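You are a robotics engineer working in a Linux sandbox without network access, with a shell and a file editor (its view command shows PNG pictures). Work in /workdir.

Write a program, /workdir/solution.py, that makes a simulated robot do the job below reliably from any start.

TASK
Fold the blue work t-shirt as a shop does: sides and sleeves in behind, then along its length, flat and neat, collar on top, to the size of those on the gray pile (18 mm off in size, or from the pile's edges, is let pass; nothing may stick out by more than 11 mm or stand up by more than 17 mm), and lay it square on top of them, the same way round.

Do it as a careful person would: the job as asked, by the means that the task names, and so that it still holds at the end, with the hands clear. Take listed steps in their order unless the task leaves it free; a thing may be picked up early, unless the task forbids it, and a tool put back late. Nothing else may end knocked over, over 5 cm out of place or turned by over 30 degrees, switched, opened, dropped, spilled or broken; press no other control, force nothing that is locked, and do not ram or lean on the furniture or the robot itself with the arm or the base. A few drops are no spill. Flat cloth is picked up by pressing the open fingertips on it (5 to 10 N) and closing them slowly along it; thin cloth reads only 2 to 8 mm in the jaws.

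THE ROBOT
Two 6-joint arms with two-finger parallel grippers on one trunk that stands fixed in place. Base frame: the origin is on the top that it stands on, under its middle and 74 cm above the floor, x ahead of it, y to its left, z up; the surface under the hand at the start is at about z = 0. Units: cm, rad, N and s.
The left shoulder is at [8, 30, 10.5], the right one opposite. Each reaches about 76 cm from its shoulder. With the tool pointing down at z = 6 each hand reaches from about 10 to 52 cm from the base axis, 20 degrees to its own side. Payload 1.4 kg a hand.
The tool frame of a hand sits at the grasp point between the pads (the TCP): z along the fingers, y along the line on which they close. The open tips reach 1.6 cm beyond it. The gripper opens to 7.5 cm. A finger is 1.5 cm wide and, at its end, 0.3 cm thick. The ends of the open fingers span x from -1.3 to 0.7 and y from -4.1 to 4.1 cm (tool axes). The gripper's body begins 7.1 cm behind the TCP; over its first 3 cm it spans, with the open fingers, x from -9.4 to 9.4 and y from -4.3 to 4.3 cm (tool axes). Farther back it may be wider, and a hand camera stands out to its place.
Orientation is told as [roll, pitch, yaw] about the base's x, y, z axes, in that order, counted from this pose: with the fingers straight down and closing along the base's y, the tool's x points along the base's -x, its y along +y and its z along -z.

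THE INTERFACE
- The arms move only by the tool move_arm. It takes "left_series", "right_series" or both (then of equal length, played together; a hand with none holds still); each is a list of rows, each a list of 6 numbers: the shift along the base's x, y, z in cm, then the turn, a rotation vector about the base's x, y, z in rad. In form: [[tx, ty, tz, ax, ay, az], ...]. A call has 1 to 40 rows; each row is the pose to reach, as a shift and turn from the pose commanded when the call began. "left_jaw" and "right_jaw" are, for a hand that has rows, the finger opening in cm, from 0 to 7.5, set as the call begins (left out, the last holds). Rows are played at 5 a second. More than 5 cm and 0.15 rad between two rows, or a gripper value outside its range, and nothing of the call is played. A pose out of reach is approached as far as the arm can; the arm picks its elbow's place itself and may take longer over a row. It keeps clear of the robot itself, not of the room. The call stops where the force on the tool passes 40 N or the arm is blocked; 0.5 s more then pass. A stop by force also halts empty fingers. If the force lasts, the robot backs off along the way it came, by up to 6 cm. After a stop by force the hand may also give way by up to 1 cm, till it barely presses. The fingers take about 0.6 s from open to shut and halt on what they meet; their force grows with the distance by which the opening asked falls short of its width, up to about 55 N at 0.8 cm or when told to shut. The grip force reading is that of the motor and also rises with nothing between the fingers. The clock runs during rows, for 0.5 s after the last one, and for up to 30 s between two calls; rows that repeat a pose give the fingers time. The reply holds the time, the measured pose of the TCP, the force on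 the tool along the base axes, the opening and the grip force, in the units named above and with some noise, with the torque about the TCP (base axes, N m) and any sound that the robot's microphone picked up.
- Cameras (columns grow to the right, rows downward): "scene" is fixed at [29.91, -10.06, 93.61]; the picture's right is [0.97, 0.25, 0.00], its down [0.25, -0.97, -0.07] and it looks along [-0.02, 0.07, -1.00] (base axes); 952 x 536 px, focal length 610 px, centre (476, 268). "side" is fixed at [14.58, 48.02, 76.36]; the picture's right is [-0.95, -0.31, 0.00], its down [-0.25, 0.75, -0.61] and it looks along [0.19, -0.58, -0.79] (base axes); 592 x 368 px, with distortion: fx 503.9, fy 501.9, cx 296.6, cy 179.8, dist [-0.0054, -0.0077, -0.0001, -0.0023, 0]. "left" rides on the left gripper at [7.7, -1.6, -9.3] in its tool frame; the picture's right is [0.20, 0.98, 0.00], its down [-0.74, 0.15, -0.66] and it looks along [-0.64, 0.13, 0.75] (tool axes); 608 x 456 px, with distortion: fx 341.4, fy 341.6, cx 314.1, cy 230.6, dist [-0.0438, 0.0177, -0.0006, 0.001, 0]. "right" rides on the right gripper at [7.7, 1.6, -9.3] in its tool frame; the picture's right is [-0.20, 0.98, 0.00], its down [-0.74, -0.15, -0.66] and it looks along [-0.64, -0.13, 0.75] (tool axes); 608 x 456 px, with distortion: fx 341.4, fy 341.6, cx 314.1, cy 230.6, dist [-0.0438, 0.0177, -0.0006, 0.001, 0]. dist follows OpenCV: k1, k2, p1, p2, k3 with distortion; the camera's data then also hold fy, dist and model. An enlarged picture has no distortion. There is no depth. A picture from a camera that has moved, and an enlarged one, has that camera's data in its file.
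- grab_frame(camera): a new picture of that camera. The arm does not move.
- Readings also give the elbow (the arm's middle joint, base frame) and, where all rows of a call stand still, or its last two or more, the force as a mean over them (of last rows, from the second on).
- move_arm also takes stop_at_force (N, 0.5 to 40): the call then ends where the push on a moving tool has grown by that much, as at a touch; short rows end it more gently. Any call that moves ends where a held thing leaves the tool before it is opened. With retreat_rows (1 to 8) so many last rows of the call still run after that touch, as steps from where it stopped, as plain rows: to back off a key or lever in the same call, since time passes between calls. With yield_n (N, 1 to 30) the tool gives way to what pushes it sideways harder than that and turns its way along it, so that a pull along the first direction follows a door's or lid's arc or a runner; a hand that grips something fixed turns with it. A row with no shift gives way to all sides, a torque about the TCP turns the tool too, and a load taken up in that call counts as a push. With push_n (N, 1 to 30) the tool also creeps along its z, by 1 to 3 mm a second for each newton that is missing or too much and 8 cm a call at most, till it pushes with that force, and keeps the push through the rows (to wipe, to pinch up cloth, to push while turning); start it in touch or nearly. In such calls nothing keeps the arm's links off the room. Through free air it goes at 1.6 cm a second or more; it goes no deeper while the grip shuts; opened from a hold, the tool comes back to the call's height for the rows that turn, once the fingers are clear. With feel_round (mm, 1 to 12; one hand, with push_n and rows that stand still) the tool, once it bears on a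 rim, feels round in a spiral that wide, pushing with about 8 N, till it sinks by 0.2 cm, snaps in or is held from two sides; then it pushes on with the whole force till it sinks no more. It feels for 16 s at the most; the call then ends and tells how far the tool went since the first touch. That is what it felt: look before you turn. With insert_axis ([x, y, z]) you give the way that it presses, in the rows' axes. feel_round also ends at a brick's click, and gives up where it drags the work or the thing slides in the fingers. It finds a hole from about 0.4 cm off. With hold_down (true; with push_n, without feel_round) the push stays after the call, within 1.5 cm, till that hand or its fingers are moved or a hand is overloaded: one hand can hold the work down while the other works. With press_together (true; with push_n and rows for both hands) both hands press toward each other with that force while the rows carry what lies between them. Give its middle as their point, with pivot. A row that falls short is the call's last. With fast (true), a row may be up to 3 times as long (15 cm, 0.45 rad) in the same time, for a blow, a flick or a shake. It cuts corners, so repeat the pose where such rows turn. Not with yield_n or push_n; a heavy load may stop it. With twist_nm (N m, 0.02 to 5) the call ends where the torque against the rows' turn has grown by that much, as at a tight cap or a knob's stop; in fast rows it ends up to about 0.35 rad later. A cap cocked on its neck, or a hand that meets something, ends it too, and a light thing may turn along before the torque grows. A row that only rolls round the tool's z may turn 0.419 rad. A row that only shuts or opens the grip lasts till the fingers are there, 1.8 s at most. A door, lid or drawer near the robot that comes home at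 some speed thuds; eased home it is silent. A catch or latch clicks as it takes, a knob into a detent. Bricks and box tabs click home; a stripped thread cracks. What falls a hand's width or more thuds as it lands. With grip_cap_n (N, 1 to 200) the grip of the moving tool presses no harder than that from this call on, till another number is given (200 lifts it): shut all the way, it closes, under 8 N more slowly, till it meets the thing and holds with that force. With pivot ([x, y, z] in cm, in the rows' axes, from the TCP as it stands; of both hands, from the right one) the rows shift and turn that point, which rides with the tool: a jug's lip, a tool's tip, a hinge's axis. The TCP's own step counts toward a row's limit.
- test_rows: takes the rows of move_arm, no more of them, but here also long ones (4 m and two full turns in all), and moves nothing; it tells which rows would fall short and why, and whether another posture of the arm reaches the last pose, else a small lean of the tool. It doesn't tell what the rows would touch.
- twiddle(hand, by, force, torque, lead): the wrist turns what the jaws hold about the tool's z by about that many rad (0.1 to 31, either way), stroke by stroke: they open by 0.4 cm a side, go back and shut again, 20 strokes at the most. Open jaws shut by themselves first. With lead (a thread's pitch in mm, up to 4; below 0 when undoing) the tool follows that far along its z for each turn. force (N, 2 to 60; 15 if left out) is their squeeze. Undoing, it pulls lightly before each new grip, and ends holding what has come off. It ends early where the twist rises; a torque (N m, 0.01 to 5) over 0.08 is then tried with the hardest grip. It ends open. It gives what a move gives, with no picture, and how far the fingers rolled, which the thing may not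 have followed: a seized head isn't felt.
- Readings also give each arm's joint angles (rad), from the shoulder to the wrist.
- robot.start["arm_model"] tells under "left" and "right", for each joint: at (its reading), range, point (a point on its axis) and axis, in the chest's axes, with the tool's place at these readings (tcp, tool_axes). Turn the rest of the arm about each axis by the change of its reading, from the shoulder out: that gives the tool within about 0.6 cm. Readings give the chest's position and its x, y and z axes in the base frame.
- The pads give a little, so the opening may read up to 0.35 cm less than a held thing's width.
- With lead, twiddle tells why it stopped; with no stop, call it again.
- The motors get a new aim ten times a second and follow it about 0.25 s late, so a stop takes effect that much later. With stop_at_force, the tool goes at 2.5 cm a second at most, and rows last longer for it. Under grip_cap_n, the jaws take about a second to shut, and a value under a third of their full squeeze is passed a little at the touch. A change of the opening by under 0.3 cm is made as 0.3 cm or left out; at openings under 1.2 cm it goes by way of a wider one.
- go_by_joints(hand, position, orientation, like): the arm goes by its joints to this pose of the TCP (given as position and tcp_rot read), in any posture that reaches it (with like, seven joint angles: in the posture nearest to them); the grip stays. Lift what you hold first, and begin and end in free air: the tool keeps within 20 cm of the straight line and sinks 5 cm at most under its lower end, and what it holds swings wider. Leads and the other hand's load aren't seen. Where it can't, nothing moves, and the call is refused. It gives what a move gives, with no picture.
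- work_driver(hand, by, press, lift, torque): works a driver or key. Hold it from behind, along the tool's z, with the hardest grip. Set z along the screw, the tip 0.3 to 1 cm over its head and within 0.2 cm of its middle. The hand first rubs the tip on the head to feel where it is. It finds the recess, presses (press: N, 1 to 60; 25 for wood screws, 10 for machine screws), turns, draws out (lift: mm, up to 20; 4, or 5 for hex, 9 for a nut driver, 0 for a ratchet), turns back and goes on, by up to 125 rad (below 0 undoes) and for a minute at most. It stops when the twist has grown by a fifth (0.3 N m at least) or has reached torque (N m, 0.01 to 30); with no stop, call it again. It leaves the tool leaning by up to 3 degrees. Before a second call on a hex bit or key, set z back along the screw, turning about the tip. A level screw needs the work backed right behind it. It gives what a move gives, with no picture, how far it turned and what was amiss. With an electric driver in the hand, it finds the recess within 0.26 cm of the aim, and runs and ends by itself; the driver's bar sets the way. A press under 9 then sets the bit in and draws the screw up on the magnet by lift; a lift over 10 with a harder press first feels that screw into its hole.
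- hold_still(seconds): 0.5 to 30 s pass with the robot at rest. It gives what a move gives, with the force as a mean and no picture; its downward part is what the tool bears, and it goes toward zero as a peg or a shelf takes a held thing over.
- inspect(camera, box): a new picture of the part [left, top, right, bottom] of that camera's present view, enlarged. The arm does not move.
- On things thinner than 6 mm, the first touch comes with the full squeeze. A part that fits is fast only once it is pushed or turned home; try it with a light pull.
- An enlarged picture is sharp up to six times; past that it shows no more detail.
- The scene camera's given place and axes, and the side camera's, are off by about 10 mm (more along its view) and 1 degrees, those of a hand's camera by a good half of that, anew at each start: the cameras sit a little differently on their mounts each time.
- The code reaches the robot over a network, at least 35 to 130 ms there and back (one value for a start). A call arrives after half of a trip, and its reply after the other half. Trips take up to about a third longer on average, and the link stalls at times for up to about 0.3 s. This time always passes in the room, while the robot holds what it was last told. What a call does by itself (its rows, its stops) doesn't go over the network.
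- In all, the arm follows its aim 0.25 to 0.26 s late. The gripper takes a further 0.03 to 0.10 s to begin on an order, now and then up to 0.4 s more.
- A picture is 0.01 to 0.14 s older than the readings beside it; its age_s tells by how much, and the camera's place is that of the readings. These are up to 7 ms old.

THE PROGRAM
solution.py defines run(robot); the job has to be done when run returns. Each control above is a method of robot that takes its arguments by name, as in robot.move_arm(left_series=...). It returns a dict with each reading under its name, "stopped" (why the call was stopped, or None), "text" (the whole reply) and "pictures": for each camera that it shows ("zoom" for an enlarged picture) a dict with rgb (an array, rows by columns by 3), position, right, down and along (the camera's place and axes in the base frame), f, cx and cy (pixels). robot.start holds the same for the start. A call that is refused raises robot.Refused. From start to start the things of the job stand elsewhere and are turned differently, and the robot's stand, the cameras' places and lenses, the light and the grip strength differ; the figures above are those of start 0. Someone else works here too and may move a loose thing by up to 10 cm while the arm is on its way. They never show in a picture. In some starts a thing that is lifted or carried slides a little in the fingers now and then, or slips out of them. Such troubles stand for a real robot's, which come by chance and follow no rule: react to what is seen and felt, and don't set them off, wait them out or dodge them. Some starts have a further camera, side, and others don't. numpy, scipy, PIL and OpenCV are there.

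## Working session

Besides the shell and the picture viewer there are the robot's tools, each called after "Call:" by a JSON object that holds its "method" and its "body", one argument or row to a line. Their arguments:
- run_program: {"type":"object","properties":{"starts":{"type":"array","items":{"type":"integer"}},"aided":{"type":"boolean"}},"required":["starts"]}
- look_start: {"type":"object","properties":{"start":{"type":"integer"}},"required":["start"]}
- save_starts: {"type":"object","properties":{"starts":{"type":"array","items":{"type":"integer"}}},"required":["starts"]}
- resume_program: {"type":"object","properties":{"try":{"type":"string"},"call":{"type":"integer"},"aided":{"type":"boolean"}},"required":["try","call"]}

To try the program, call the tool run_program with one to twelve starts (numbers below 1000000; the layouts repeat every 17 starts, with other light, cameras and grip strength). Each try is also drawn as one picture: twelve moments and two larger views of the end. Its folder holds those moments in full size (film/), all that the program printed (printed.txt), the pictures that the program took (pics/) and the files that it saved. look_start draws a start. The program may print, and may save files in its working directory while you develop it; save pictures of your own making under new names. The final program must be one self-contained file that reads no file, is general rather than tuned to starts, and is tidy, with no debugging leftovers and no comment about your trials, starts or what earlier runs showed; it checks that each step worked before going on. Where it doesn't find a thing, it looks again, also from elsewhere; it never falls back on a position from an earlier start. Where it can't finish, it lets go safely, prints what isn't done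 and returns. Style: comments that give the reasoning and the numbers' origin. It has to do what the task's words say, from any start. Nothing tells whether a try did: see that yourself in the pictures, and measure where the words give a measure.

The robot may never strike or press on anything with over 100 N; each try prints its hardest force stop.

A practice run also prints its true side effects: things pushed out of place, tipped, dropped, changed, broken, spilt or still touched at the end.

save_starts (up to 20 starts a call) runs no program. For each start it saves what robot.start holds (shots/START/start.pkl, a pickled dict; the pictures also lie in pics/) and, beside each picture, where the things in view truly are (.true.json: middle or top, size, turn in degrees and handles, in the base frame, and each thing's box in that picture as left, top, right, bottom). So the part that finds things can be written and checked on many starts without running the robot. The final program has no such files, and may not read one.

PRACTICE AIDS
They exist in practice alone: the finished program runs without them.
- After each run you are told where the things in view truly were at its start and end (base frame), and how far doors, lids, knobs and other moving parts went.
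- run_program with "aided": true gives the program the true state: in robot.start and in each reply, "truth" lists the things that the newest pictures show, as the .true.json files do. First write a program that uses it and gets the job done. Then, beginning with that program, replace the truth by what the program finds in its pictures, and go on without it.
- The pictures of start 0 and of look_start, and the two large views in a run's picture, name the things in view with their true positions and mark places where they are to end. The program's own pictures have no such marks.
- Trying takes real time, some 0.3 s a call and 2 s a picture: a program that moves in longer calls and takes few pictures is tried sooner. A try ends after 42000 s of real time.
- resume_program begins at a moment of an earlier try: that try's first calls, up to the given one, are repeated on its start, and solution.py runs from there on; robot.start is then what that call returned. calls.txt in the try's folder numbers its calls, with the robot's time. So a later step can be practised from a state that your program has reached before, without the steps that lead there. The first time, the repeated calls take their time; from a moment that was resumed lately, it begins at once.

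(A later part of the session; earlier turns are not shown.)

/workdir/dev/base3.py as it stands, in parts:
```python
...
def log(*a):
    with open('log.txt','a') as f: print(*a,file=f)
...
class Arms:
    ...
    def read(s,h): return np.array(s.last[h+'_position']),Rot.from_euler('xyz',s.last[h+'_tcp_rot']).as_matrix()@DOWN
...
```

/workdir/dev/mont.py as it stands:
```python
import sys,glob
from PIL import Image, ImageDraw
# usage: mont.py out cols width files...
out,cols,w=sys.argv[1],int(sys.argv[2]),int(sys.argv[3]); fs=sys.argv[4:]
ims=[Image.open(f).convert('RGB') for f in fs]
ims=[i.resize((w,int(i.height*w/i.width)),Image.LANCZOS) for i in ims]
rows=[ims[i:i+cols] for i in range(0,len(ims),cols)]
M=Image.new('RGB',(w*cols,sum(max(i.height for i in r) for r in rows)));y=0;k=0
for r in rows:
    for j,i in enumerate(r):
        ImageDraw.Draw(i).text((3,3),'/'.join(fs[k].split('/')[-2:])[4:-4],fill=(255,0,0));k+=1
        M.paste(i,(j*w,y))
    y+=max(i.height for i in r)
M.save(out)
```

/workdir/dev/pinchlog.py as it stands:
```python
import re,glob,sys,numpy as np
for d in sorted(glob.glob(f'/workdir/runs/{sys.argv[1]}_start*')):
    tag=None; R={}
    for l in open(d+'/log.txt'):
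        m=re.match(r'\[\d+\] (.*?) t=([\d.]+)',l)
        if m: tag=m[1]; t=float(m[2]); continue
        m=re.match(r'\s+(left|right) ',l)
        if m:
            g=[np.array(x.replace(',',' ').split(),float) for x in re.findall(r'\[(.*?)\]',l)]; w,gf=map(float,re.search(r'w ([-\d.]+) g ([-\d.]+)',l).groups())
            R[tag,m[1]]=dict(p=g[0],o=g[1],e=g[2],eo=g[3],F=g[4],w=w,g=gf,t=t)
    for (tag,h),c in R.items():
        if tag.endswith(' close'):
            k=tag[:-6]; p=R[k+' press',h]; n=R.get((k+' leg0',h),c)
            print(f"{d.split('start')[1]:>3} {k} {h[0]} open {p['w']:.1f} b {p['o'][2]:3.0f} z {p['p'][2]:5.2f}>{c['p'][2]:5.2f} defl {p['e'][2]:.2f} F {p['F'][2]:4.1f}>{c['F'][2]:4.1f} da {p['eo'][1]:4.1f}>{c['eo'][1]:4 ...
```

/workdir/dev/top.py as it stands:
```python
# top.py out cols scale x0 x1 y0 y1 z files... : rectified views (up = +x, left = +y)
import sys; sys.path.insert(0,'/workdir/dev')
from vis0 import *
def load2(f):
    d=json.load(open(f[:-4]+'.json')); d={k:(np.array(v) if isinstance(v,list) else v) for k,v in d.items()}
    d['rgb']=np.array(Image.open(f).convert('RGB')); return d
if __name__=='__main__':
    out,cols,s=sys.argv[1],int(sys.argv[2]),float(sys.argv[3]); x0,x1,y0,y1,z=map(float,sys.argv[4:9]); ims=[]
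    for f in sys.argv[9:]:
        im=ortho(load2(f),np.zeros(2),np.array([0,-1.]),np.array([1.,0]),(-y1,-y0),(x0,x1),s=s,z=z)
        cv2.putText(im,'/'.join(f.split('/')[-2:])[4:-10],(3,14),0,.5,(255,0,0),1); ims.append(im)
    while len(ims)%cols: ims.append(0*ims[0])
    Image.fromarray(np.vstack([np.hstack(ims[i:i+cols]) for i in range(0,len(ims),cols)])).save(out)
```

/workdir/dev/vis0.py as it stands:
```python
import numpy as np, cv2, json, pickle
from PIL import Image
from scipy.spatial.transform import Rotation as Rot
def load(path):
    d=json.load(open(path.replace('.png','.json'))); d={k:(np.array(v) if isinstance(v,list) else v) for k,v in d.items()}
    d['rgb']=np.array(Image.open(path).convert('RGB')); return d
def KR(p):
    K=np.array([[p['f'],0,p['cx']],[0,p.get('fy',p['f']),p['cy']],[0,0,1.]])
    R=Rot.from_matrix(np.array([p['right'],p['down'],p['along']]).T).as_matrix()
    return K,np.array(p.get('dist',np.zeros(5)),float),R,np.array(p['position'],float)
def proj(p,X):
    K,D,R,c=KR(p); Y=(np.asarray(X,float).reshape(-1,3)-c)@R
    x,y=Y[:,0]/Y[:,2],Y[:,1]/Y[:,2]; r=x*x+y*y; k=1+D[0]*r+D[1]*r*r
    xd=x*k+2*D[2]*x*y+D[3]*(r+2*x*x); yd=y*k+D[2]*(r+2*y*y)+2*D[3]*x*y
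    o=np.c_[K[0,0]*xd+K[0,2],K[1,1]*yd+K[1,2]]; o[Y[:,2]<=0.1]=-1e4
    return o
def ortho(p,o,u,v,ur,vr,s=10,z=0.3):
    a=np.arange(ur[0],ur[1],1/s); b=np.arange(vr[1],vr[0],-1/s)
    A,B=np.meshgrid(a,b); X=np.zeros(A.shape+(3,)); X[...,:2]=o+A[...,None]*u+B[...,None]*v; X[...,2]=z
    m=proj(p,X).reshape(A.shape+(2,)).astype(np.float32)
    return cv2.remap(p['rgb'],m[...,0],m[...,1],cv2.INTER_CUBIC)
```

View /tmp/m.png

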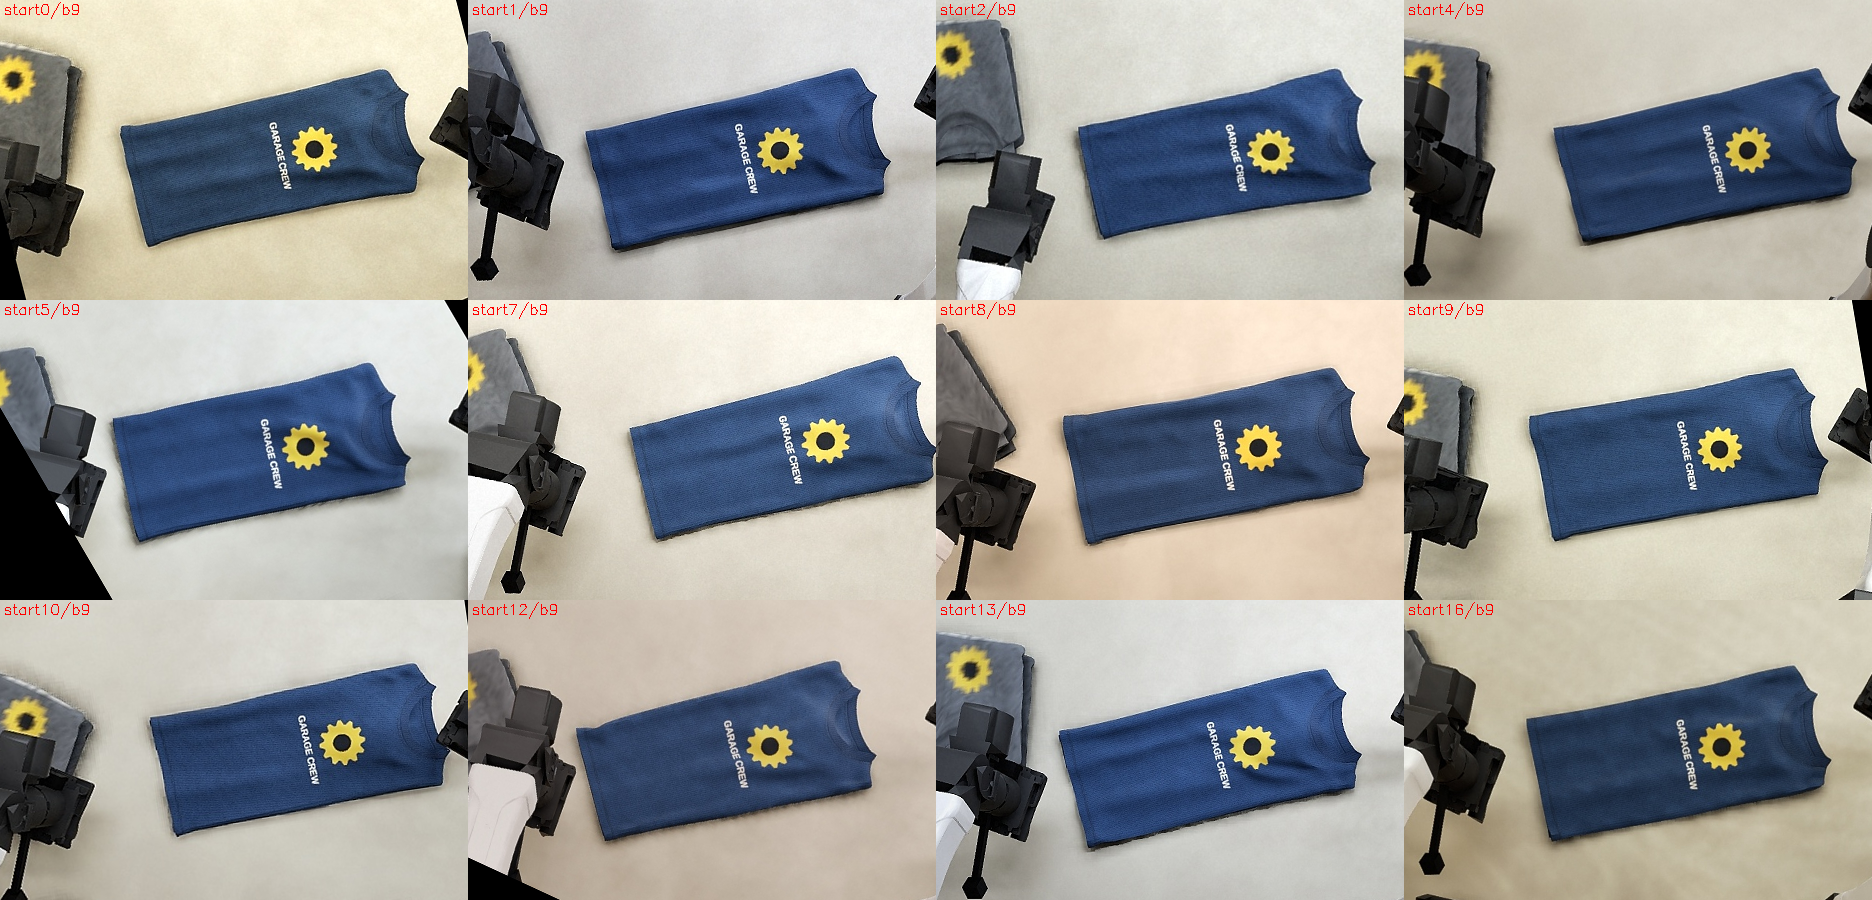

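View /tmp/m2.png

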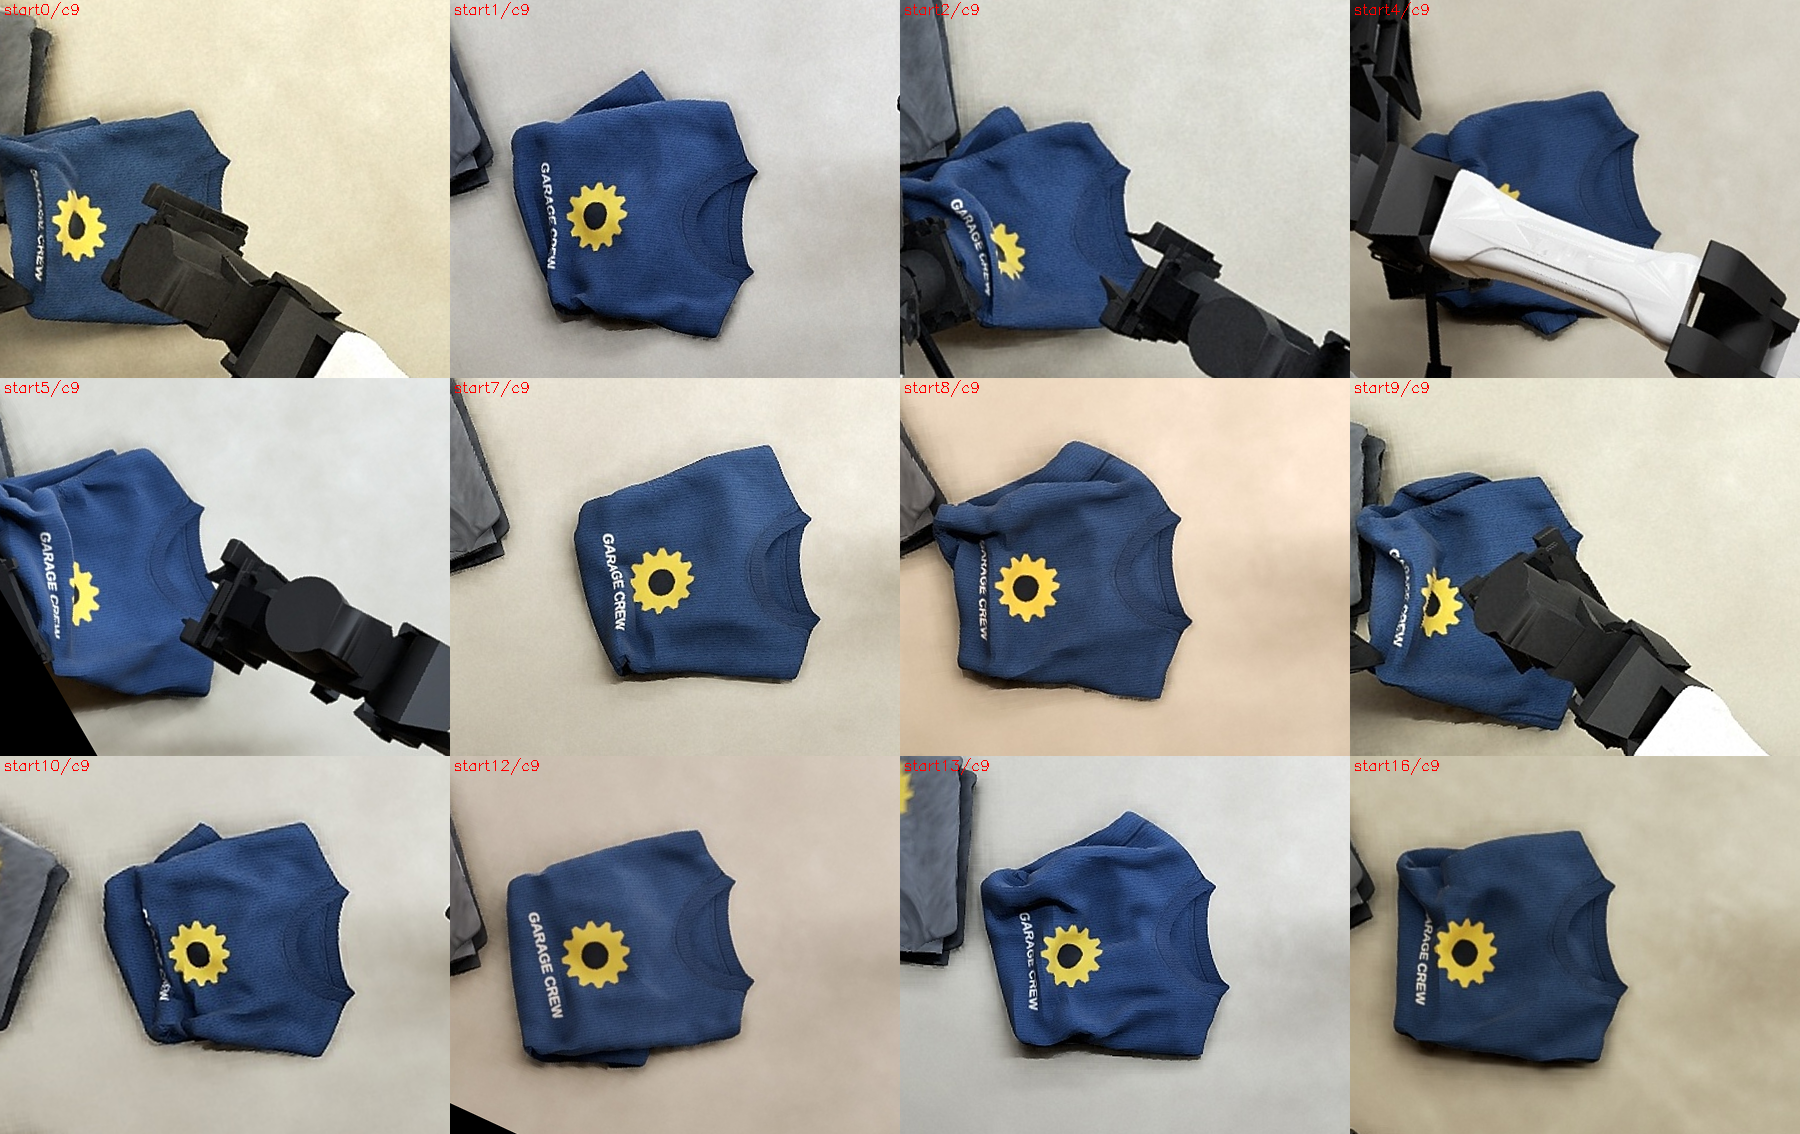

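```bash
cd /workdir; for n in 12 7; do echo $n; python3 - <<E
import json,re
L=open('/workdir/runs/007_start$n/log.txt').read().split('\n'); last={}
for i,l in enumerate(L):
    m=re.match(r'\s+(left|right) \[(.*?)\] \[(.*?)\]',l)
    if m: last[m[1]]=[round(float(x),1) for x in m[2].split()]
    if l.startswith('  TRUTH') and l.split()[1]>'b8':
        t=json.loads(l[l.index('{'):]); print(l.split()[1],'L',last['left'],'hem',t['own_corners'][:2],'neck',t['neck'],'c',t['centre'],L[i+1][7:])
E
done; python3 dev/top.py /tmp/m.png 5 5.5 5 65 -5 63 3 runs/007_start{12,7,0,1}/{d2,d3,d4,d5,e1}_scene.jpg;  python3 dev/mont.py /tmp/m2.png 4 450 runs/007_start{12,7,0}/{d3_right,e0_right,e0_left,e1_left}.jpg
```

```text
12
b9 L [24.1, 27.1, 7.9] hem [[36.0, 19.4, 0.2], [31.2, 17.6, 0.1]] neck [42.8, -27.2, 0.2] c [38.2, -6.4, 0.7] ([41.9, 39.7, 3.1], 105.0)
c2 L [48.5, -16.4, 15.7] hem [[39.9, -7.9, 0.2], [34.3, -11.3, 0.1]] neck [42.0, -26.3, 0.2] c [40.7, -17.7, 6.5] ([41.9, 39.7, 3.1], 105.0)
c3 L [45.0, -1.9, 7.7] hem [[38.7, -6.2, 0.2], [33.4, -9.7, 0.1]] neck [40.9, -23.3, 0.2] c [38.2, -9.7, 2.7] ([41.9, 39.7, 3.1], 105.0)
c4 L [43.5, 5.3, 7.6] hem [[37.2, 0.9, 0.2], [32.0, -2.7, 0.1]] neck [39.6, -16.2, 0.2] c [36.7, -2.5, 2.7] ([41.9, 39.7, 3.1], 105.0)
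c5 L [40.5, 18.4, 7.2] hem [[34.4, 14.0, 0.2], [29.2, 10.5, 0.1]] neck [37.0, -3.1, 0.2] c [33.9, 10.6, 2.5] ([41.9, 39.7, 3.1], 105.0)
c6 L [39.7, 22.2, 2.3] hem [[33.7, 15.9, 0.1], [28.5, 12.7, 0.1]] neck [36.0, -0.6, 0.2] c [33.0, 13.2, 1.4] ([41.9, 39.7, 3.1], 105.0)
c9 L [24.2, 39.8, 11.0] hem [[33.7, 15.9, 0.1], [28.5, 12.7, 0.1]] neck [36.0, -0.6, 0.2] c [33.0, 13.2, 1.3] ([41.9, 39.7, 3.1], 105.0)
d2 L [26.4, 24.9, 11.4] hem [[30.7, 23.6, 0.2], [24.4, 21.8, 0.1]] neck [26.6, 9.0, 0.2] c [30.1, 20.7, 4.3] ([41.9, 39.7, 3.1], 105.0)
d3 L [30.2, 39.7, 11.8] hem [[31.1, 28.9, 0.1], [24.1, 31.6, 0.4]] neck [22.5, 25.0, 0.2] c [30.9, 32.1, 5.4] ([41.9, 39.7, 3.1], 105.0)
d4 L [41.7, 50.5, 9.5] hem [[28.8, 37.0, 1.8], [28.8, 44.2, 4.3]] neck [27.0, 40.3, 0.2] c [36.6, 42.2, 5.9] ([42.3, 39.8, 3.1], 101.0)
d5 L [50.8, 50.0, 6.0] hem [[32.0, 44.0, 2.4], [36.0, 50.2, 4.6]] neck [31.3, 48.0, 1.3] c [42.1, 44.9, 5.0] ([45.4, 39.8, 3.1], 73.0)
e1 L [37.8, 55.6, 24.0] hem [[32.0, 44.0, 2.4], [36.0, 50.2, 4.6]] neck [31.3, 48.0, 1.3] c [42.1, 44.9, 4.8] ([45.4, 39.8, 3.1], 73.0)
7
b9 L [24.1, 26.9, 7.9] hem [[35.0, 13.7, 0.2], [31.1, 12.3, 0.1]] neck [42.9, -32.8, 0.2] c [38.0, -11.9, 0.7] ([44.1, 41.0, 3.1], 109.0)
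c2 L [47.8, -19.8, 15.2] hem [[40.6, -9.7, 0.2], [35.5, -12.3, 0.1]] neck [38.2, -33.5, 0.2] c [38.7, -22.0, 6.0] ([44.1, 41.0, 3.1], 109.0)
c3 L [39.5, 14.6, 6.7] hem [[40.4, 0.9, 0.2], [34.1, 1.9, 0.1]] neck [34.2, -6.6, 0.2] c [33.6, 6.0, 2.3] ([44.1, 41.0, 3.1], 109.0)
c4 L [38.7, 18.5, 2.4] hem [[40.4, 1.6, 0.5], [33.8, 2.1, 0.1]] neck [33.5, -4.8, 0.2] c [33.2, 8.0, 1.4] ([44.1, 41.0, 3.1], 109.0)
c9 L [24.1, 40.0, 11.0] hem [[40.4, 1.6, 0.4], [33.8, 2.1, 0.1]] neck [33.5, -4.8, 0.2] c [33.2, 7.9, 1.4] ([44.1, 41.0, 3.1], 109.0)
d2 L [26.9, 22.4, 8.7] hem [[34.7, 7.5, 0.6], [28.6, 10.2, 0.1]] neck [25.7, 4.6, 0.2] c [30.8, 16.0, 2.9] ([44.1, 41.0, 3.1], 109.0)
d3 L [33.6, 35.8, 8.8] hem [[31.1, 18.2, 0.6], [27.9, 24.0, 0.1]] neck [22.3, 21.3, 0.2] c [32.8, 27.2, 3.3] ([44.1, 41.0, 3.1], 109.0)
d4 L [43.8, 48.6, 7.8] hem [[33.5, 31.0, 2.6], [30.1, 37.5, 1.9]] neck [28.3, 38.7, 0.7] c [38.6, 39.4, 5.4] ([44.1, 41.0, 3.1], 109.0)
d5 L [51.1, 52.0, 6.0] hem [[36.2, 36.6, 5.0], [34.0, 43.5, 5.1]] neck [31.4, 45.3, 4.3] c [43.7, 44.0, 5.2] ([44.1, 41.0, 3.1], 109.0)
e1 L [39.9, 56.9, 23.9] hem [[36.3, 36.7, 5.1], [34.1, 43.6, 5.1]] neck [31.5, 45.3, 4.3] c [43.8, 44.1, 5.1] ([44.1, 41.0, 3.1], 109.0)
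```

View /tmp/m.png

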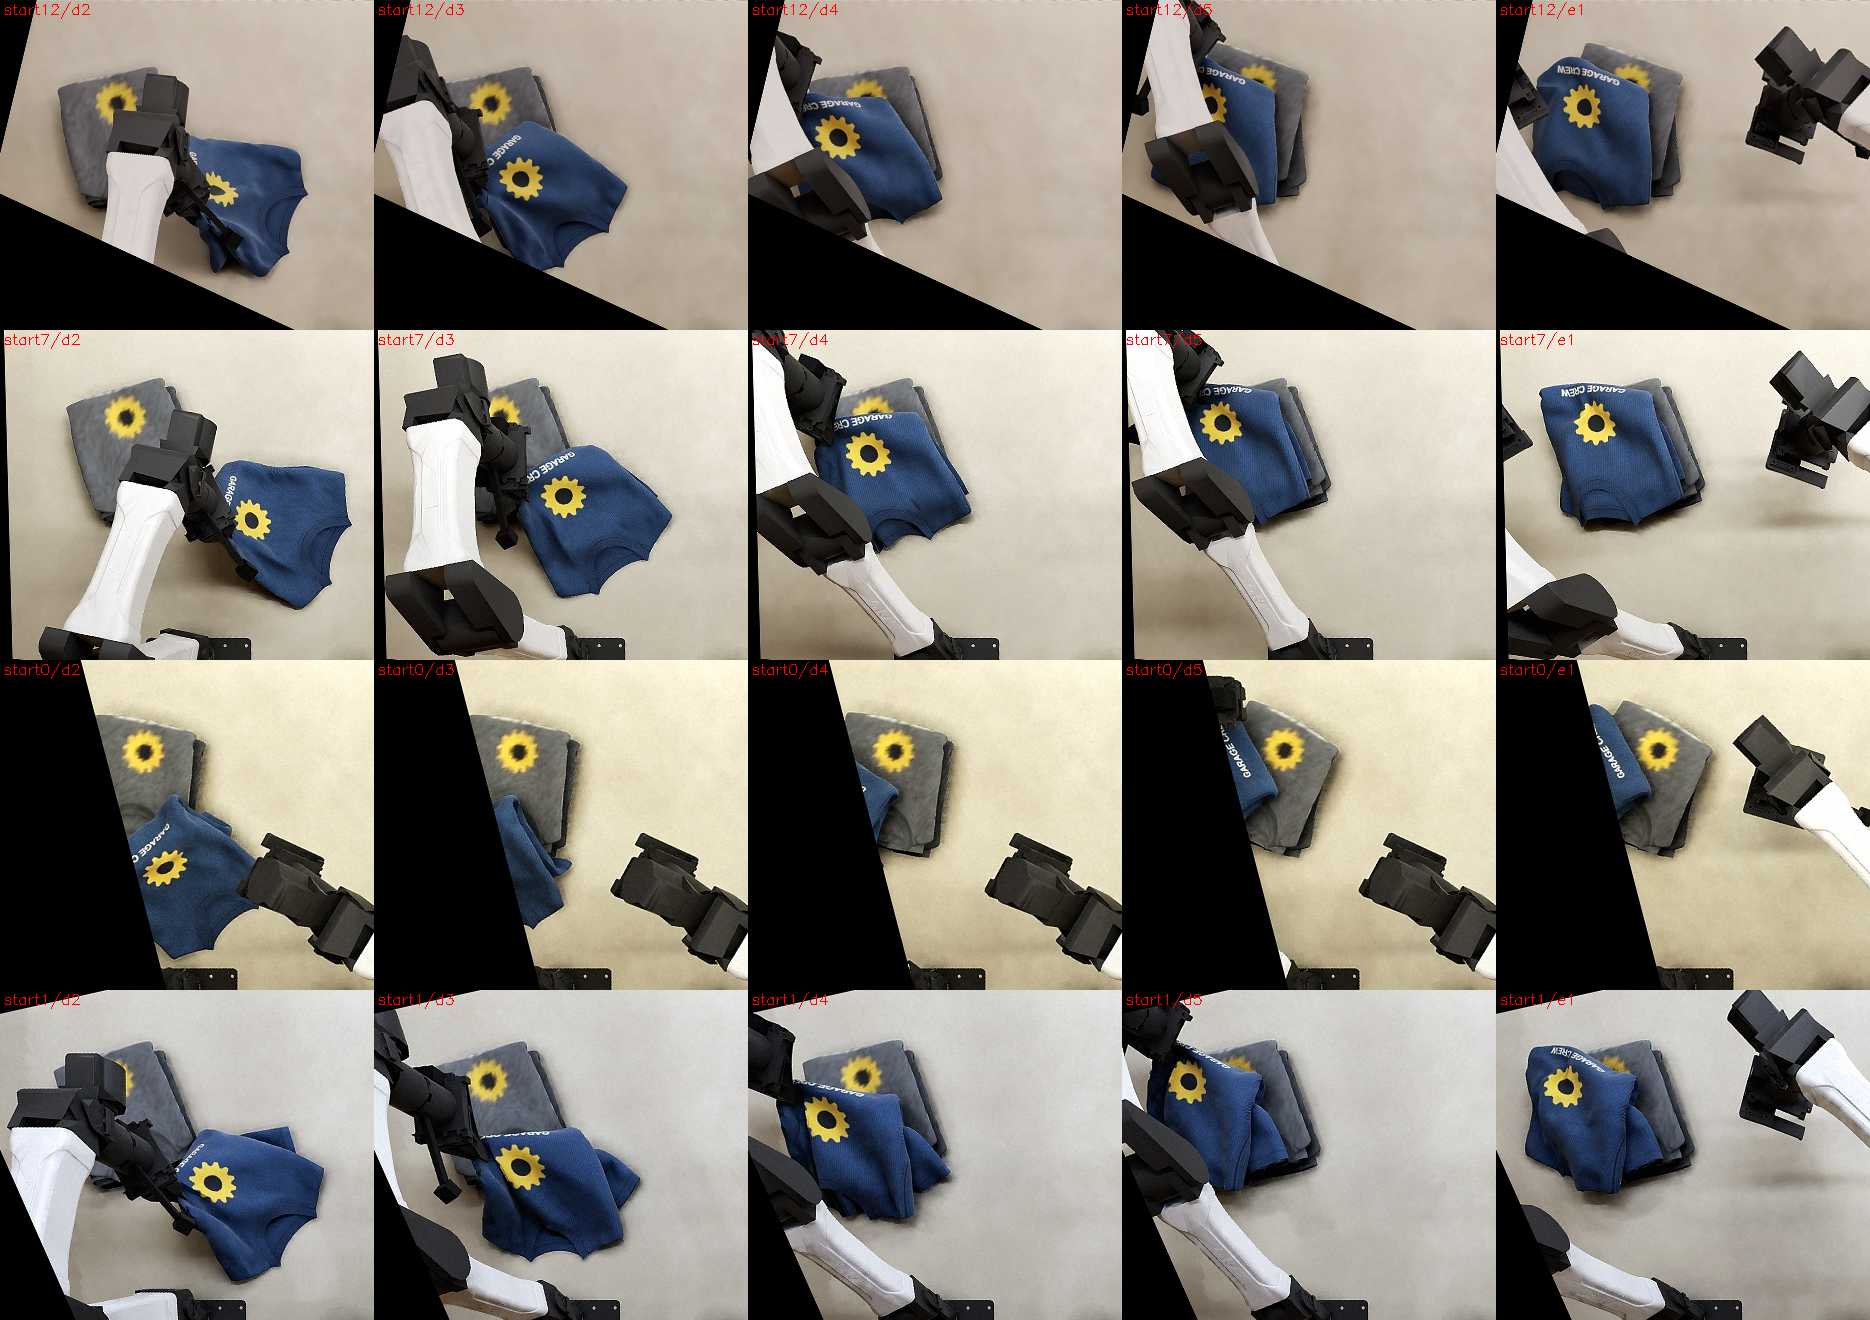

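View /tmp/m2.png

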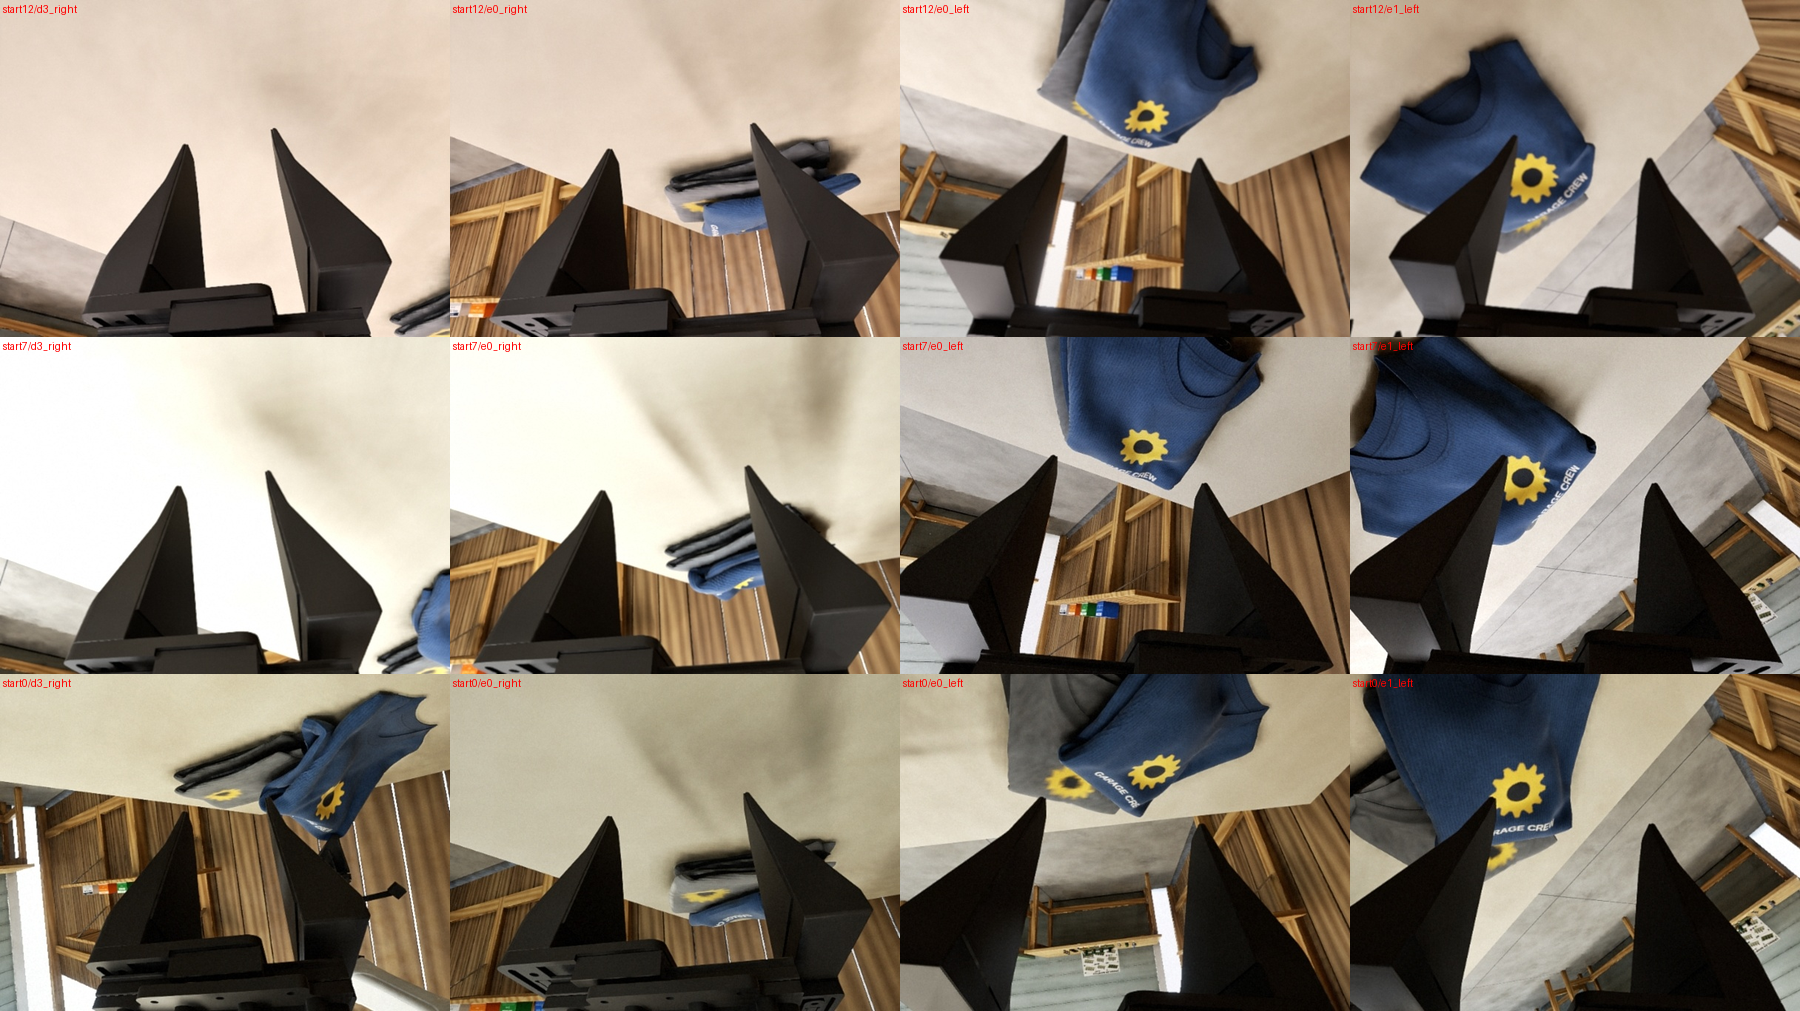

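```bash
cd /workdir; cat > dev/tr2.py <<'E'
import sys,json,glob,re,numpy as np
# positions in the frame of the two grips (along, across): hem corners, neck
def parse(d):
    L=open(d+'/log.txt').read().split('\n'); last={}; T={}
    for i,l in enumerate(L):
        m=re.match(r'\s+(left|right) \[(.*?)\] \[(.*?)\].* w ([-\d.]+) g',l)
        if m: last[m[1]]=np.array((m[2]+' '+m[3]+' '+m[4]).split(),float)
        if l.startswith('  TRUTH'): T[l.split()[1]]=dict(json.loads(l[l.index('{'):]),**last,pile=eval(L[i+1][7:]))
    return L,T
if __name__=='__main__':
  for d in sorted(glob.glob(f'/workdir/runs/{sys.argv[1]}_start*'),key=lambda s:int(s.split('start')[1])):
    L,T=parse(d); V=eval(L[0]); o=[]
    for k in sys.argv[2:]:
        if k not in T: continue
        t=T[k]; c=(t['left']+t['right'])[:3]/2; u=(t['left']-t['right'])[:2]; u*=np.sign(u[0])/np.linalg.norm(u); f=np.array([-u[1],u[0]])
        P=np.array(t['own_corners'][:2]+[t['neck']])[:,:2]-c[:2]; a,b=P@f,P@u
        o.append(f"{k} z{c[2]:2.0f} hem {a[0]:3.0f},{a[1]:3.0f} ({b[0]:4.1f},{b[1]:4.1f}) neck {a[2]:3.0f} ({b[2]:4.1f})")
    print(d.split('start')[1].rjust(2),*[V.get(k) for k in ('grip','k','h0','H','speed')],'|',' | '.join([o[0]]+o[-2:] if len(o)>3 else o))
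E
python3 dev/tr2.py 007 c2 c3 c4 c5 c6; timeout 60 python3 dev/pinchlog.py 007 | grep -E "^ +(1|5|7|8) [ac]" | cut -c1-140; grep -A2 -E "\] (a|b|c) (above|touch|press|close)" runs/007_start7/log.txt | grep -v "^--" | cut -c1-130
```

```text
 0 N 7 13 11 12 | c2 z13 hem  16, 15 ( 2.6,-4.4) neck -15 ( 2.8) | c5 z11 hem   1,  2 ( 4.4,-2.9) neck -19 (-1.3) | c6 z11 hem  -1,  1 ( 4.5,-2.1) neck -18 (-1.1)
 1 M 13 16 16 12 | c2 z15 hem  10, 13 ( 8.0,-1.0) neck  -9 (-6.1) | c5 z 7 hem -14, -7 ( 7.8, 1.1) neck -19 (-4.8) | c6 z 2 hem -17,-10 ( 8.1, 1.3) neck -22 (-4.3)
 2 N 6 13 13 55 | c2 z13 hem  14, 14 ( 6.1,-0.2) neck -15 (-1.0) | c3 z11 hem  -9, -4 ( 8.4, 1.1) neck -17 (-2.4) | c4 z11 hem  -9, -4 ( 8.0, 0.8) neck -17 (-2.9)
 4 M 10 15 20 60 | c2 z15 hem  12,  9 ( 3.2,-5.9) neck -13 (-1.3) | c3 z 7 hem  -9, -6 ( 3.4,-14.5) neck -17 (-0.9) | c4 z 2 hem -13,-10 ( 3.8,-14.3) neck -21 (-0.6)
 5 N 7 14 20 60 | c2 z14 hem  14, 13 ( 5.4,-1.8) neck -15 ( 0.6) | c3 z11 hem -10,-11 ( 9.8,-1.1) neck -17 ( 0.7) | c4 z10 hem -12,-13 ( 9.5,-1.5) neck -19 ( 0.2)
 7 M 13 16 15 55 | c2 z16 hem  12, 10 ( 3.2,-2.4) neck -11 (-5.0) | c3 z 7 hem -14,-11 ( 5.2,-0.7) neck -19 (-2.7) | c4 z 2 hem -17,-15 ( 5.5,-0.9) neck -22 (-2.7)
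 8 N 7 18 18 24 | c2 z18 hem  11,  9 ( 3.5,-4.1) neck -10 (-0.2) | c3 z 7 hem -13,-15 ( 7.2,-4.9) neck -20 (-3.0) | c4 z 3 hem -16,-19 ( 7.6,-4.8) neck -23 (-2.6)
 9 N 7 15 17 24 | c2 z15 hem  12,  9 ( 2.5,-5.8) neck -13 ( 0.1) | c3 z12 hem -10,-10 ( 8.8,-5.3) neck -16 (-0.6) | c4 z11 hem -11,-12 ( 9.1,-5.2) neck -18 (-0.2)
10 M 2 12 13 60 | c2 z12 hem  13, 15 ( 8.5, 0.1) neck -17 (-4.5) | c3 z 7 hem -10,-12 ( 8.7,-1.5) neck -20 (-2.6) | c4 z 2 hem -14,-16 ( 8.5,-1.5) neck -22 (-3.0)
12 M 15 16 8 12 | c2 z16 hem  10,  8 ( 1.3,-4.9) neck  -8 (-0.8) | c5 z 7 hem  -3, -5 ( 0.7,-5.1) neck -20 (-0.6) | c6 z 2 hem  -5, -7 ( 0.5,-5.3) neck -22 (-0.7)
13 N 4 12 13 45 | c2 z12 hem  16, 15 ( 4.0,-3.0) neck -17 (-0.2) | c3 z 8 hem -14,-15 ( 9.0,-6.4) neck -19 (-2.0) | c4 z 3 hem -18,-19 ( 9.0,-6.7) neck -22 (-2.0)
16 N 7 18 18 45 | c2 z18 hem   8,  7 ( 1.4,-5.0) neck -10 ( 2.2) | c3 z 8 hem -12,-13 ( 4.1,-3.4) neck -20 ( 1.3) | c4 z 3 hem -15,-17 ( 5.1,-3.1) neck -21 ( 2.3)
  1 a l open 4.0 b  -0 z  0.10> 0.08 defl 1.25 F  7.4> 6.9 da  0.2> 0.9 dt 6.6 w 0.42>0.42 g 16.5 
  1 a r open 4.0 b  -0 z  0.01> 0.02 defl 1.61 F  7.8> 5.5 da -0.5>-1.4 dt 6.6 w 0.39>0.36 g 14.4 
  1 c l open 5.9 b  15 z  0.56> 0.29 defl 1.53 F  7.9> 4.1 da  4.8> 0.2 dt 6.7 w 0.47>0.39 g 35.4 
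  1 c r open 6.0 b  38 z  0.84> 0.78 defl 1.19 F  9.3> 3.3 da -2.9> 0.5 dt 6.7 w 0.34>0.34 g 23.0 
  5 a l open 4.0 b   0 z  0.24> 0.25 defl 1.30 F  7.8> 5.4 da -0.1> 0.7 dt 2.3 w 0.30>0.30 g 49.8 
  5 a r open 4.0 b  -0 z  0.02> 0.02 defl 1.66 F  7.1> 5.0 da -0.6>-1.1 dt 2.3 w 0.30>0.30 g 50.6 
  5 c l open 6.0 b  31 z  1.12> 1.16 defl 1.64 F  7.5> 3.9 da -1.8>-3.3 dt 2.7 w 0.51>0.48 g 50.7 
  5 c r open 6.0 b  26 z  0.64> 0.60 defl 1.75 F  6.5> 4.6 da -0.6> 0.2 dt 2.7 w 0.51>0.48 g 38.6 
  7 a l open 4.0 b   0 z  0.07> 0.09 defl 1.54 F  7.6> 5.9 da  0.4> 0.9 dt 6.6 w 0.41>0.41 g 15.1 
  7 a r open 4.0 b  -0 z -0.01> 0.01 defl 1.68 F 10.2> 5.4 da -0.6>-1.2 dt 6.6 w 0.38>0.38 g 16.2 
  7 c l open 6.0 b  30 z  1.13> 1.11 defl 1.91 F  8.4> 4.7 da  3.6>-0.4 dt 3.4 w 0.36>0.31 g 57.7 
  7 c r open 6.0 b  32 z  0.77> 0.75 defl 1.10 F  9.9> 4.8 da -1.9> 0.3 dt 3.4 w 0.48>0.48 g 58.1 
  8 a l open 4.0 b   0 z  0.22> 0.25 defl 1.44 F  8.4> 6.1 da  0.3> 1.0 dt 2.2 w 0.32>0.32 g 49.9 
  8 a r open 4.0 b  -0 z  0.44> 0.46 defl 1.66 F  9.0> 5.3 da -0.5>-1.1 dt 2.2 w 0.32>0.32 g 49.7 
  8 c l open 6.0 b  31 z  1.15> 1.24 defl 1.62 F  9.0> 4.9 da -1.0>-2.1 dt 2.6 w 0.65>0.63 g 42.4 
  8 c r open 6.0 b  19 z  0.78> 0.78 defl 1.72 F  9.1> 4.8 da -0.6> 0.5 dt 2.6 w 0.42>0.42 g 50.1 
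[4] a above t=6.2 real=22 stopped=None
     left [44.35 11.41  3.37] [-81.  -0.   0.] err [-0.29  0.03  0.07] [ 0.3 -0.1  0.1] F [-4.4, 1.9, -1.4] w 4.01 g 0.0
     right [ 52.31 -28.87   3.51] [98. -0. -0.] err [ 0.05 -0.13  0.21] [-0.1 -0.3 -0.1] F [5.3, 1.3, 1.6] w 4.01 g 0.1
[5] a touch t=7.5 real=50 stopped=None
     left [44.61 11.15  0.15] [-81.   0.   0.] err [-0.03 -0.23  0.55] [0.3 0.3 0.4] F [1.1, -1.6, 4.0] w 4.01 g 0.1
     right [ 52.36 -28.87   0.06] [98. -1. -0.] err [ 0.1  -0.13  0.46] [-0.1 -0.5 -0.1] F [1.3, 0.1, 2.6] w 4.01 g 0.0
[6] a press t=8.3 real=119 stopped=None
     left [44.64 11.19  0.07] [-81.   0.   0.] err [-0.   -0.19  1.54] [0.3 0.4 0.4] F [-0.7, 0.1, 7.6] w 4.01 g 0.2
     right [ 52.38 -28.99  -0.01] [98. -1. -0.] err [ 0.12 -0.25  1.68] [-0.2 -0.6 -0.5] F [4.7, 1.8, 10.2] w 4.01 g 0.3
[9] a close t=14.9 real=438 stopped=None
     left [44.67 11.21  0.09] [-81.   1.   1.] err [ 0.03 -0.17  1.66] [0.  0.9 0.5] F [-0.7, 0.3, 5.9] w 0.41 g 15.1
     right [ 52.49 -28.92   0.01] [98. -1. -1.] err [ 0.23 -0.18  1.8 ] [-0.2 -1.2 -0.7] F [-0.3, 1.0, 5.4] w 0.38 g 16.2
[21] b above t=25.5 real=971 stopped=None
     left [31.87  9.13  3.15] [-82.  -1.  -0.] err [ 0.25  0.03 -0.15] [-0.1 -0.8 -0.1] F [2.9, -2.3, 0.8] w 4.01 g 0.1
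     right [ 36.07 -31.09   3.01] [99.  0.  0.] err [ 0.04  0.41 -0.29] [0.1 0.2 0.1] F [3.6, 0.5, 1.3] w 3.98 g 0.0
[22] b touch t=26.7 real=992 stopped=None
     left [31.61  8.96  0.14] [-82.   0.   0.] err [-0.01 -0.14  0.54] [-0.1  0.   0.4] F [2.7, -2.1, 2.8] w 4.01 g 0.0
     right [ 36.08 -31.34   0.  ] [98. -0.  0.] err [0.05 0.15 0.4 ] [-0.  -0.3  0.1] F [-0.1, 0.5, 7.0] w 3.98 g 0.1
[23] b press t=27.5 real=1030 stopped=None
     left [31.64  8.99  0.1 ] [-82.   0.   0.] err [ 0.02 -0.11  1.21] [-0.1  0.   0.4] F [1.6, -1.2, 8.9] w 4.01 g 0.1
     right [ 36.13 -31.39  -0.04] [98. -0. -0.] err [0.1 0.1 1.1] [-0.  -0.4 -0.1] F [-2.4, 2.5, 8.7] w 3.98 g 0.3
[26] b close t=34.1 real=1350 stopped=None
     left [31.67  9.03  0.1 ] [-82.   1.   0.] err [ 0.06 -0.07  1.31] [-0.   0.7  0.4] F [-0.1, 0.2, 6.5] w 0.36 g 13.5
     right [ 36.57 -31.48  -0.02] [99. -2. -1.] err [0.54 0.02 1.22] [ 0.1 -1.7 -0.6] F [0.2, 1.7, 7.9] w 0.36 g 15.9
[39] c above t=50.3 real=1778 stopped=None
     left [44.48 -5.55  3.05] [-3.  4. 27.] err [-0.84  1.81 -0.45] [-1.3  3.6 -3. ] F [-7.7, 9.5, -2.6] w 5.95 g 0.0
     right [ 29.71 -12.55   3.53] [11. -2. 30.] err [ 0.36 -1.41  0.03] [-2.2 -2.  -0.1] F [1.3, -3.7, 1.9] w 6.0 g 0.0
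[40] c touch t=51.5 real=1816 stopped=None
     left [45.44 -5.86  1.24] [-4.  4. 30.] err [0.12 1.5  1.44] [-2.2  3.8 -0. ] F [2.9, 1.2, 6.5] w 5.95 g 0.1
     right [ 30.43 -12.35   0.81] [10. -2. 32.] err [ 1.08 -1.21  1.01] [-3.2 -1.9  2.3] F [-0.5, -6.1, 8.9] w 5.98 g 0.0
[41] c press t=52.3 real=1847 stopped=None
     left [45.48 -5.89  1.13] [-4.  4. 30.] err [0.17 1.47 1.91] [-2.3  3.6  0.1] F [1.3, 1.4, 8.4] w 5.95 g 0.2
     right [ 30.44 -12.35   0.77] [10. -2. 32.] err [ 1.09 -1.21  1.1 ] [-3.2 -1.9  2.3] F [-0.4, -6.1, 9.9] w 5.98 g 0.1
[44] c close t=55.7 real=2016 stopped=None
     left [45.86 -7.29  1.11] [-2. -0. 32.] err [0.54 0.08 1.98] [-0.1 -0.4  1.9] F [-2.3, 4.2, 4.7] w 0.36 g 57.7
     right [ 30.61 -10.78   0.75] [12.  0. 33.] err [1.26 0.35 1.19] [-1.   0.3  3.3] F [-0.5, -1.9, 4.8] w 0.48 g 58.1
```

```bash
cd /workdir; for n in 0 1 2 4 5 7 8 9 10 12 13 16; do echo $n $(grep -A2 -E "\] c above" runs/007_start$n/log.txt | tail -2 | sed 's/ w .*//; s/  */ /g'); done; python3 dev/mont.py /tmp/m.png 3 600 runs/007_start7/{c0_left,c0_right,c2_side}.jpg runs/007_start{1,12,16}/c2_side.jpg runs/007_start{1,4,8}/c3_side.jpg
```

```text
0 left [28.92 -6.86 3.77] [22. 0. 36.] err [-0.09 0.3 0.27] [-0.2 0. -0.3] F [-1.9, 7.1, -2.1] right [44.69 -4.78 3.93] [62. -0. 17.] err [-0.34 -1.07 0.43] [-0.1 -0.1 -0.5] F [-4.4, -3.5, -1.7]
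1 left [42.64 1.4 3.24] [-6. 6. 13.] err [-1.23 3.11 -0.26] [-3.2 5.9 -4.6] F [-9.6, 13.4, -3.1] right [28.52 -8.01 3.31] [ 7. -3. 36.] err [ 0.68 -2.82 -0.19] [-5.1 -3.4 0.4] F [3.4, -7.7, 0.4]
2 left [28.98 -8.86 3.63] [21. -0. 24.] err [0.01 0.17 0.13] [-0.1 -0.3 -0.3] F [1.0, 0.3, -0.6] right [44.87 -6.27 3.54] [61. 0. 24.] err [-0.22 -0.27 0.04] [-0.1 0.2 -0.4] F [-5.8, -3.7, -1.4]
4 left [45.72 -7.5 3.88] [-5. -0. 24.] err [ 0.04 -0.09 0.38] [-0.1 -0.3 0.1] F [5.7, -6.0, 2.1] right [ 29.49 -10.47 3.69] [11. 0. 42.] err [-0.05 -0.09 0.19] [0.3 0.2 0.2] F [-0.4, 0.0, -0.5]
5 left [28.12 -6.73 3.73] [21. -1. 30.] err [-0.09 -0.05 0.23] [-0.2 -0.5 -0.1] F [-1.4, 6.0, -1.2] right [44.06 -3.66 3.49] [61. -0. 24.] err [-0.23 -0.2 -0.01] [-0.1 -0. -0.4] F [-6.7, -2.9, -1.8]
7 left [44.48 -5.55 3.05] [-3. 4. 27.] err [-0.84 1.81 -0.45] [-1.3 3.6 -3. ] F [-7.7, 9.5, -2.6] right [ 29.71 -12.55 3.53] [11. -2. 30.] err [ 0.36 -1.41 0.03] [-2.2 -2. -0.1] F [1.3, -3.7, 1.9]
8 left [28.93 -6.1 3.59] [20. -0. 30.] err [-0.09 0.2 0.09] [-0. -0.2 -0.3] F [-1.1, 5.4, -1.3] right [45.18 -3.59 3.47] [60. -0. 18.] err [ 0.03 -0.28 -0.03] [-0.1 -0.2 -0.4] F [-6.2, -4.9, -1.8]
9 left [28.64 -5.53 3.97] [20. -0. 34.] err [-0.26 1.3 0.47] [-1.5 -0.1 -1.9] F [-0.9, 4.3, -0.3] right [44.67 -4.66 3.96] [42. 0. 17.] err [-0.32 -0.98 0.46] [ 0.6 0.2 -0.6] F [-3.6, -3.4, -2.0]
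10 left [45.3 -5.65 3.09] [-3. 2. 22.] err [-0.73 1.61 -0.41] [-1.1 2.4 -2.2] F [-7.5, 9.8, -3.0] right [ 30.37 -12.14 3.72] [11. -1. 24.] err [ 0.31 -1.11 0.22] [-1.9 -1.3 -0.4] F [1.5, -3.4, 2.1]
12 left [45.34 -1.79 3.48] [-3. -1. 12.] err [-0.23 0.01 -0.02] [-0.1 -0.6 -0.1] F [-5.9, 6.0, -1.3] right [29.45 -5.47 3.41] [13. -1. 42.] err [-0.11 -0.13 -0.09] [ 0.2 -0.5 -0.2] F [-1.5, -3.3, -0.7]
13 left [28.6 -4.63 3.39] [22. -0. 30.] err [-0.07 0.15 -0.11] [ 0.2 -0.2 -0.3] F [-1.9, 4.5, -1.8] right [44.46 -1.5 3.78] [62. -0. 18.] err [-0.24 -0.19 0.28] [-0. -0.2 -0.2] F [-3.3, -3.9, -0.8]
16 left [27.61 -5.51 3.92] [20. 0. 35.] err [-0.24 1.11 0.42] [-1.4 0.1 -1.4] F [-0.9, 4.1, -1.1] right [43.87 -4.28 4.02] [42. 1. 12.] err [-0.05 -0.92 0.52] [0.4 0.5 0. ] F [-3.0, -2.1, -0.1]
```

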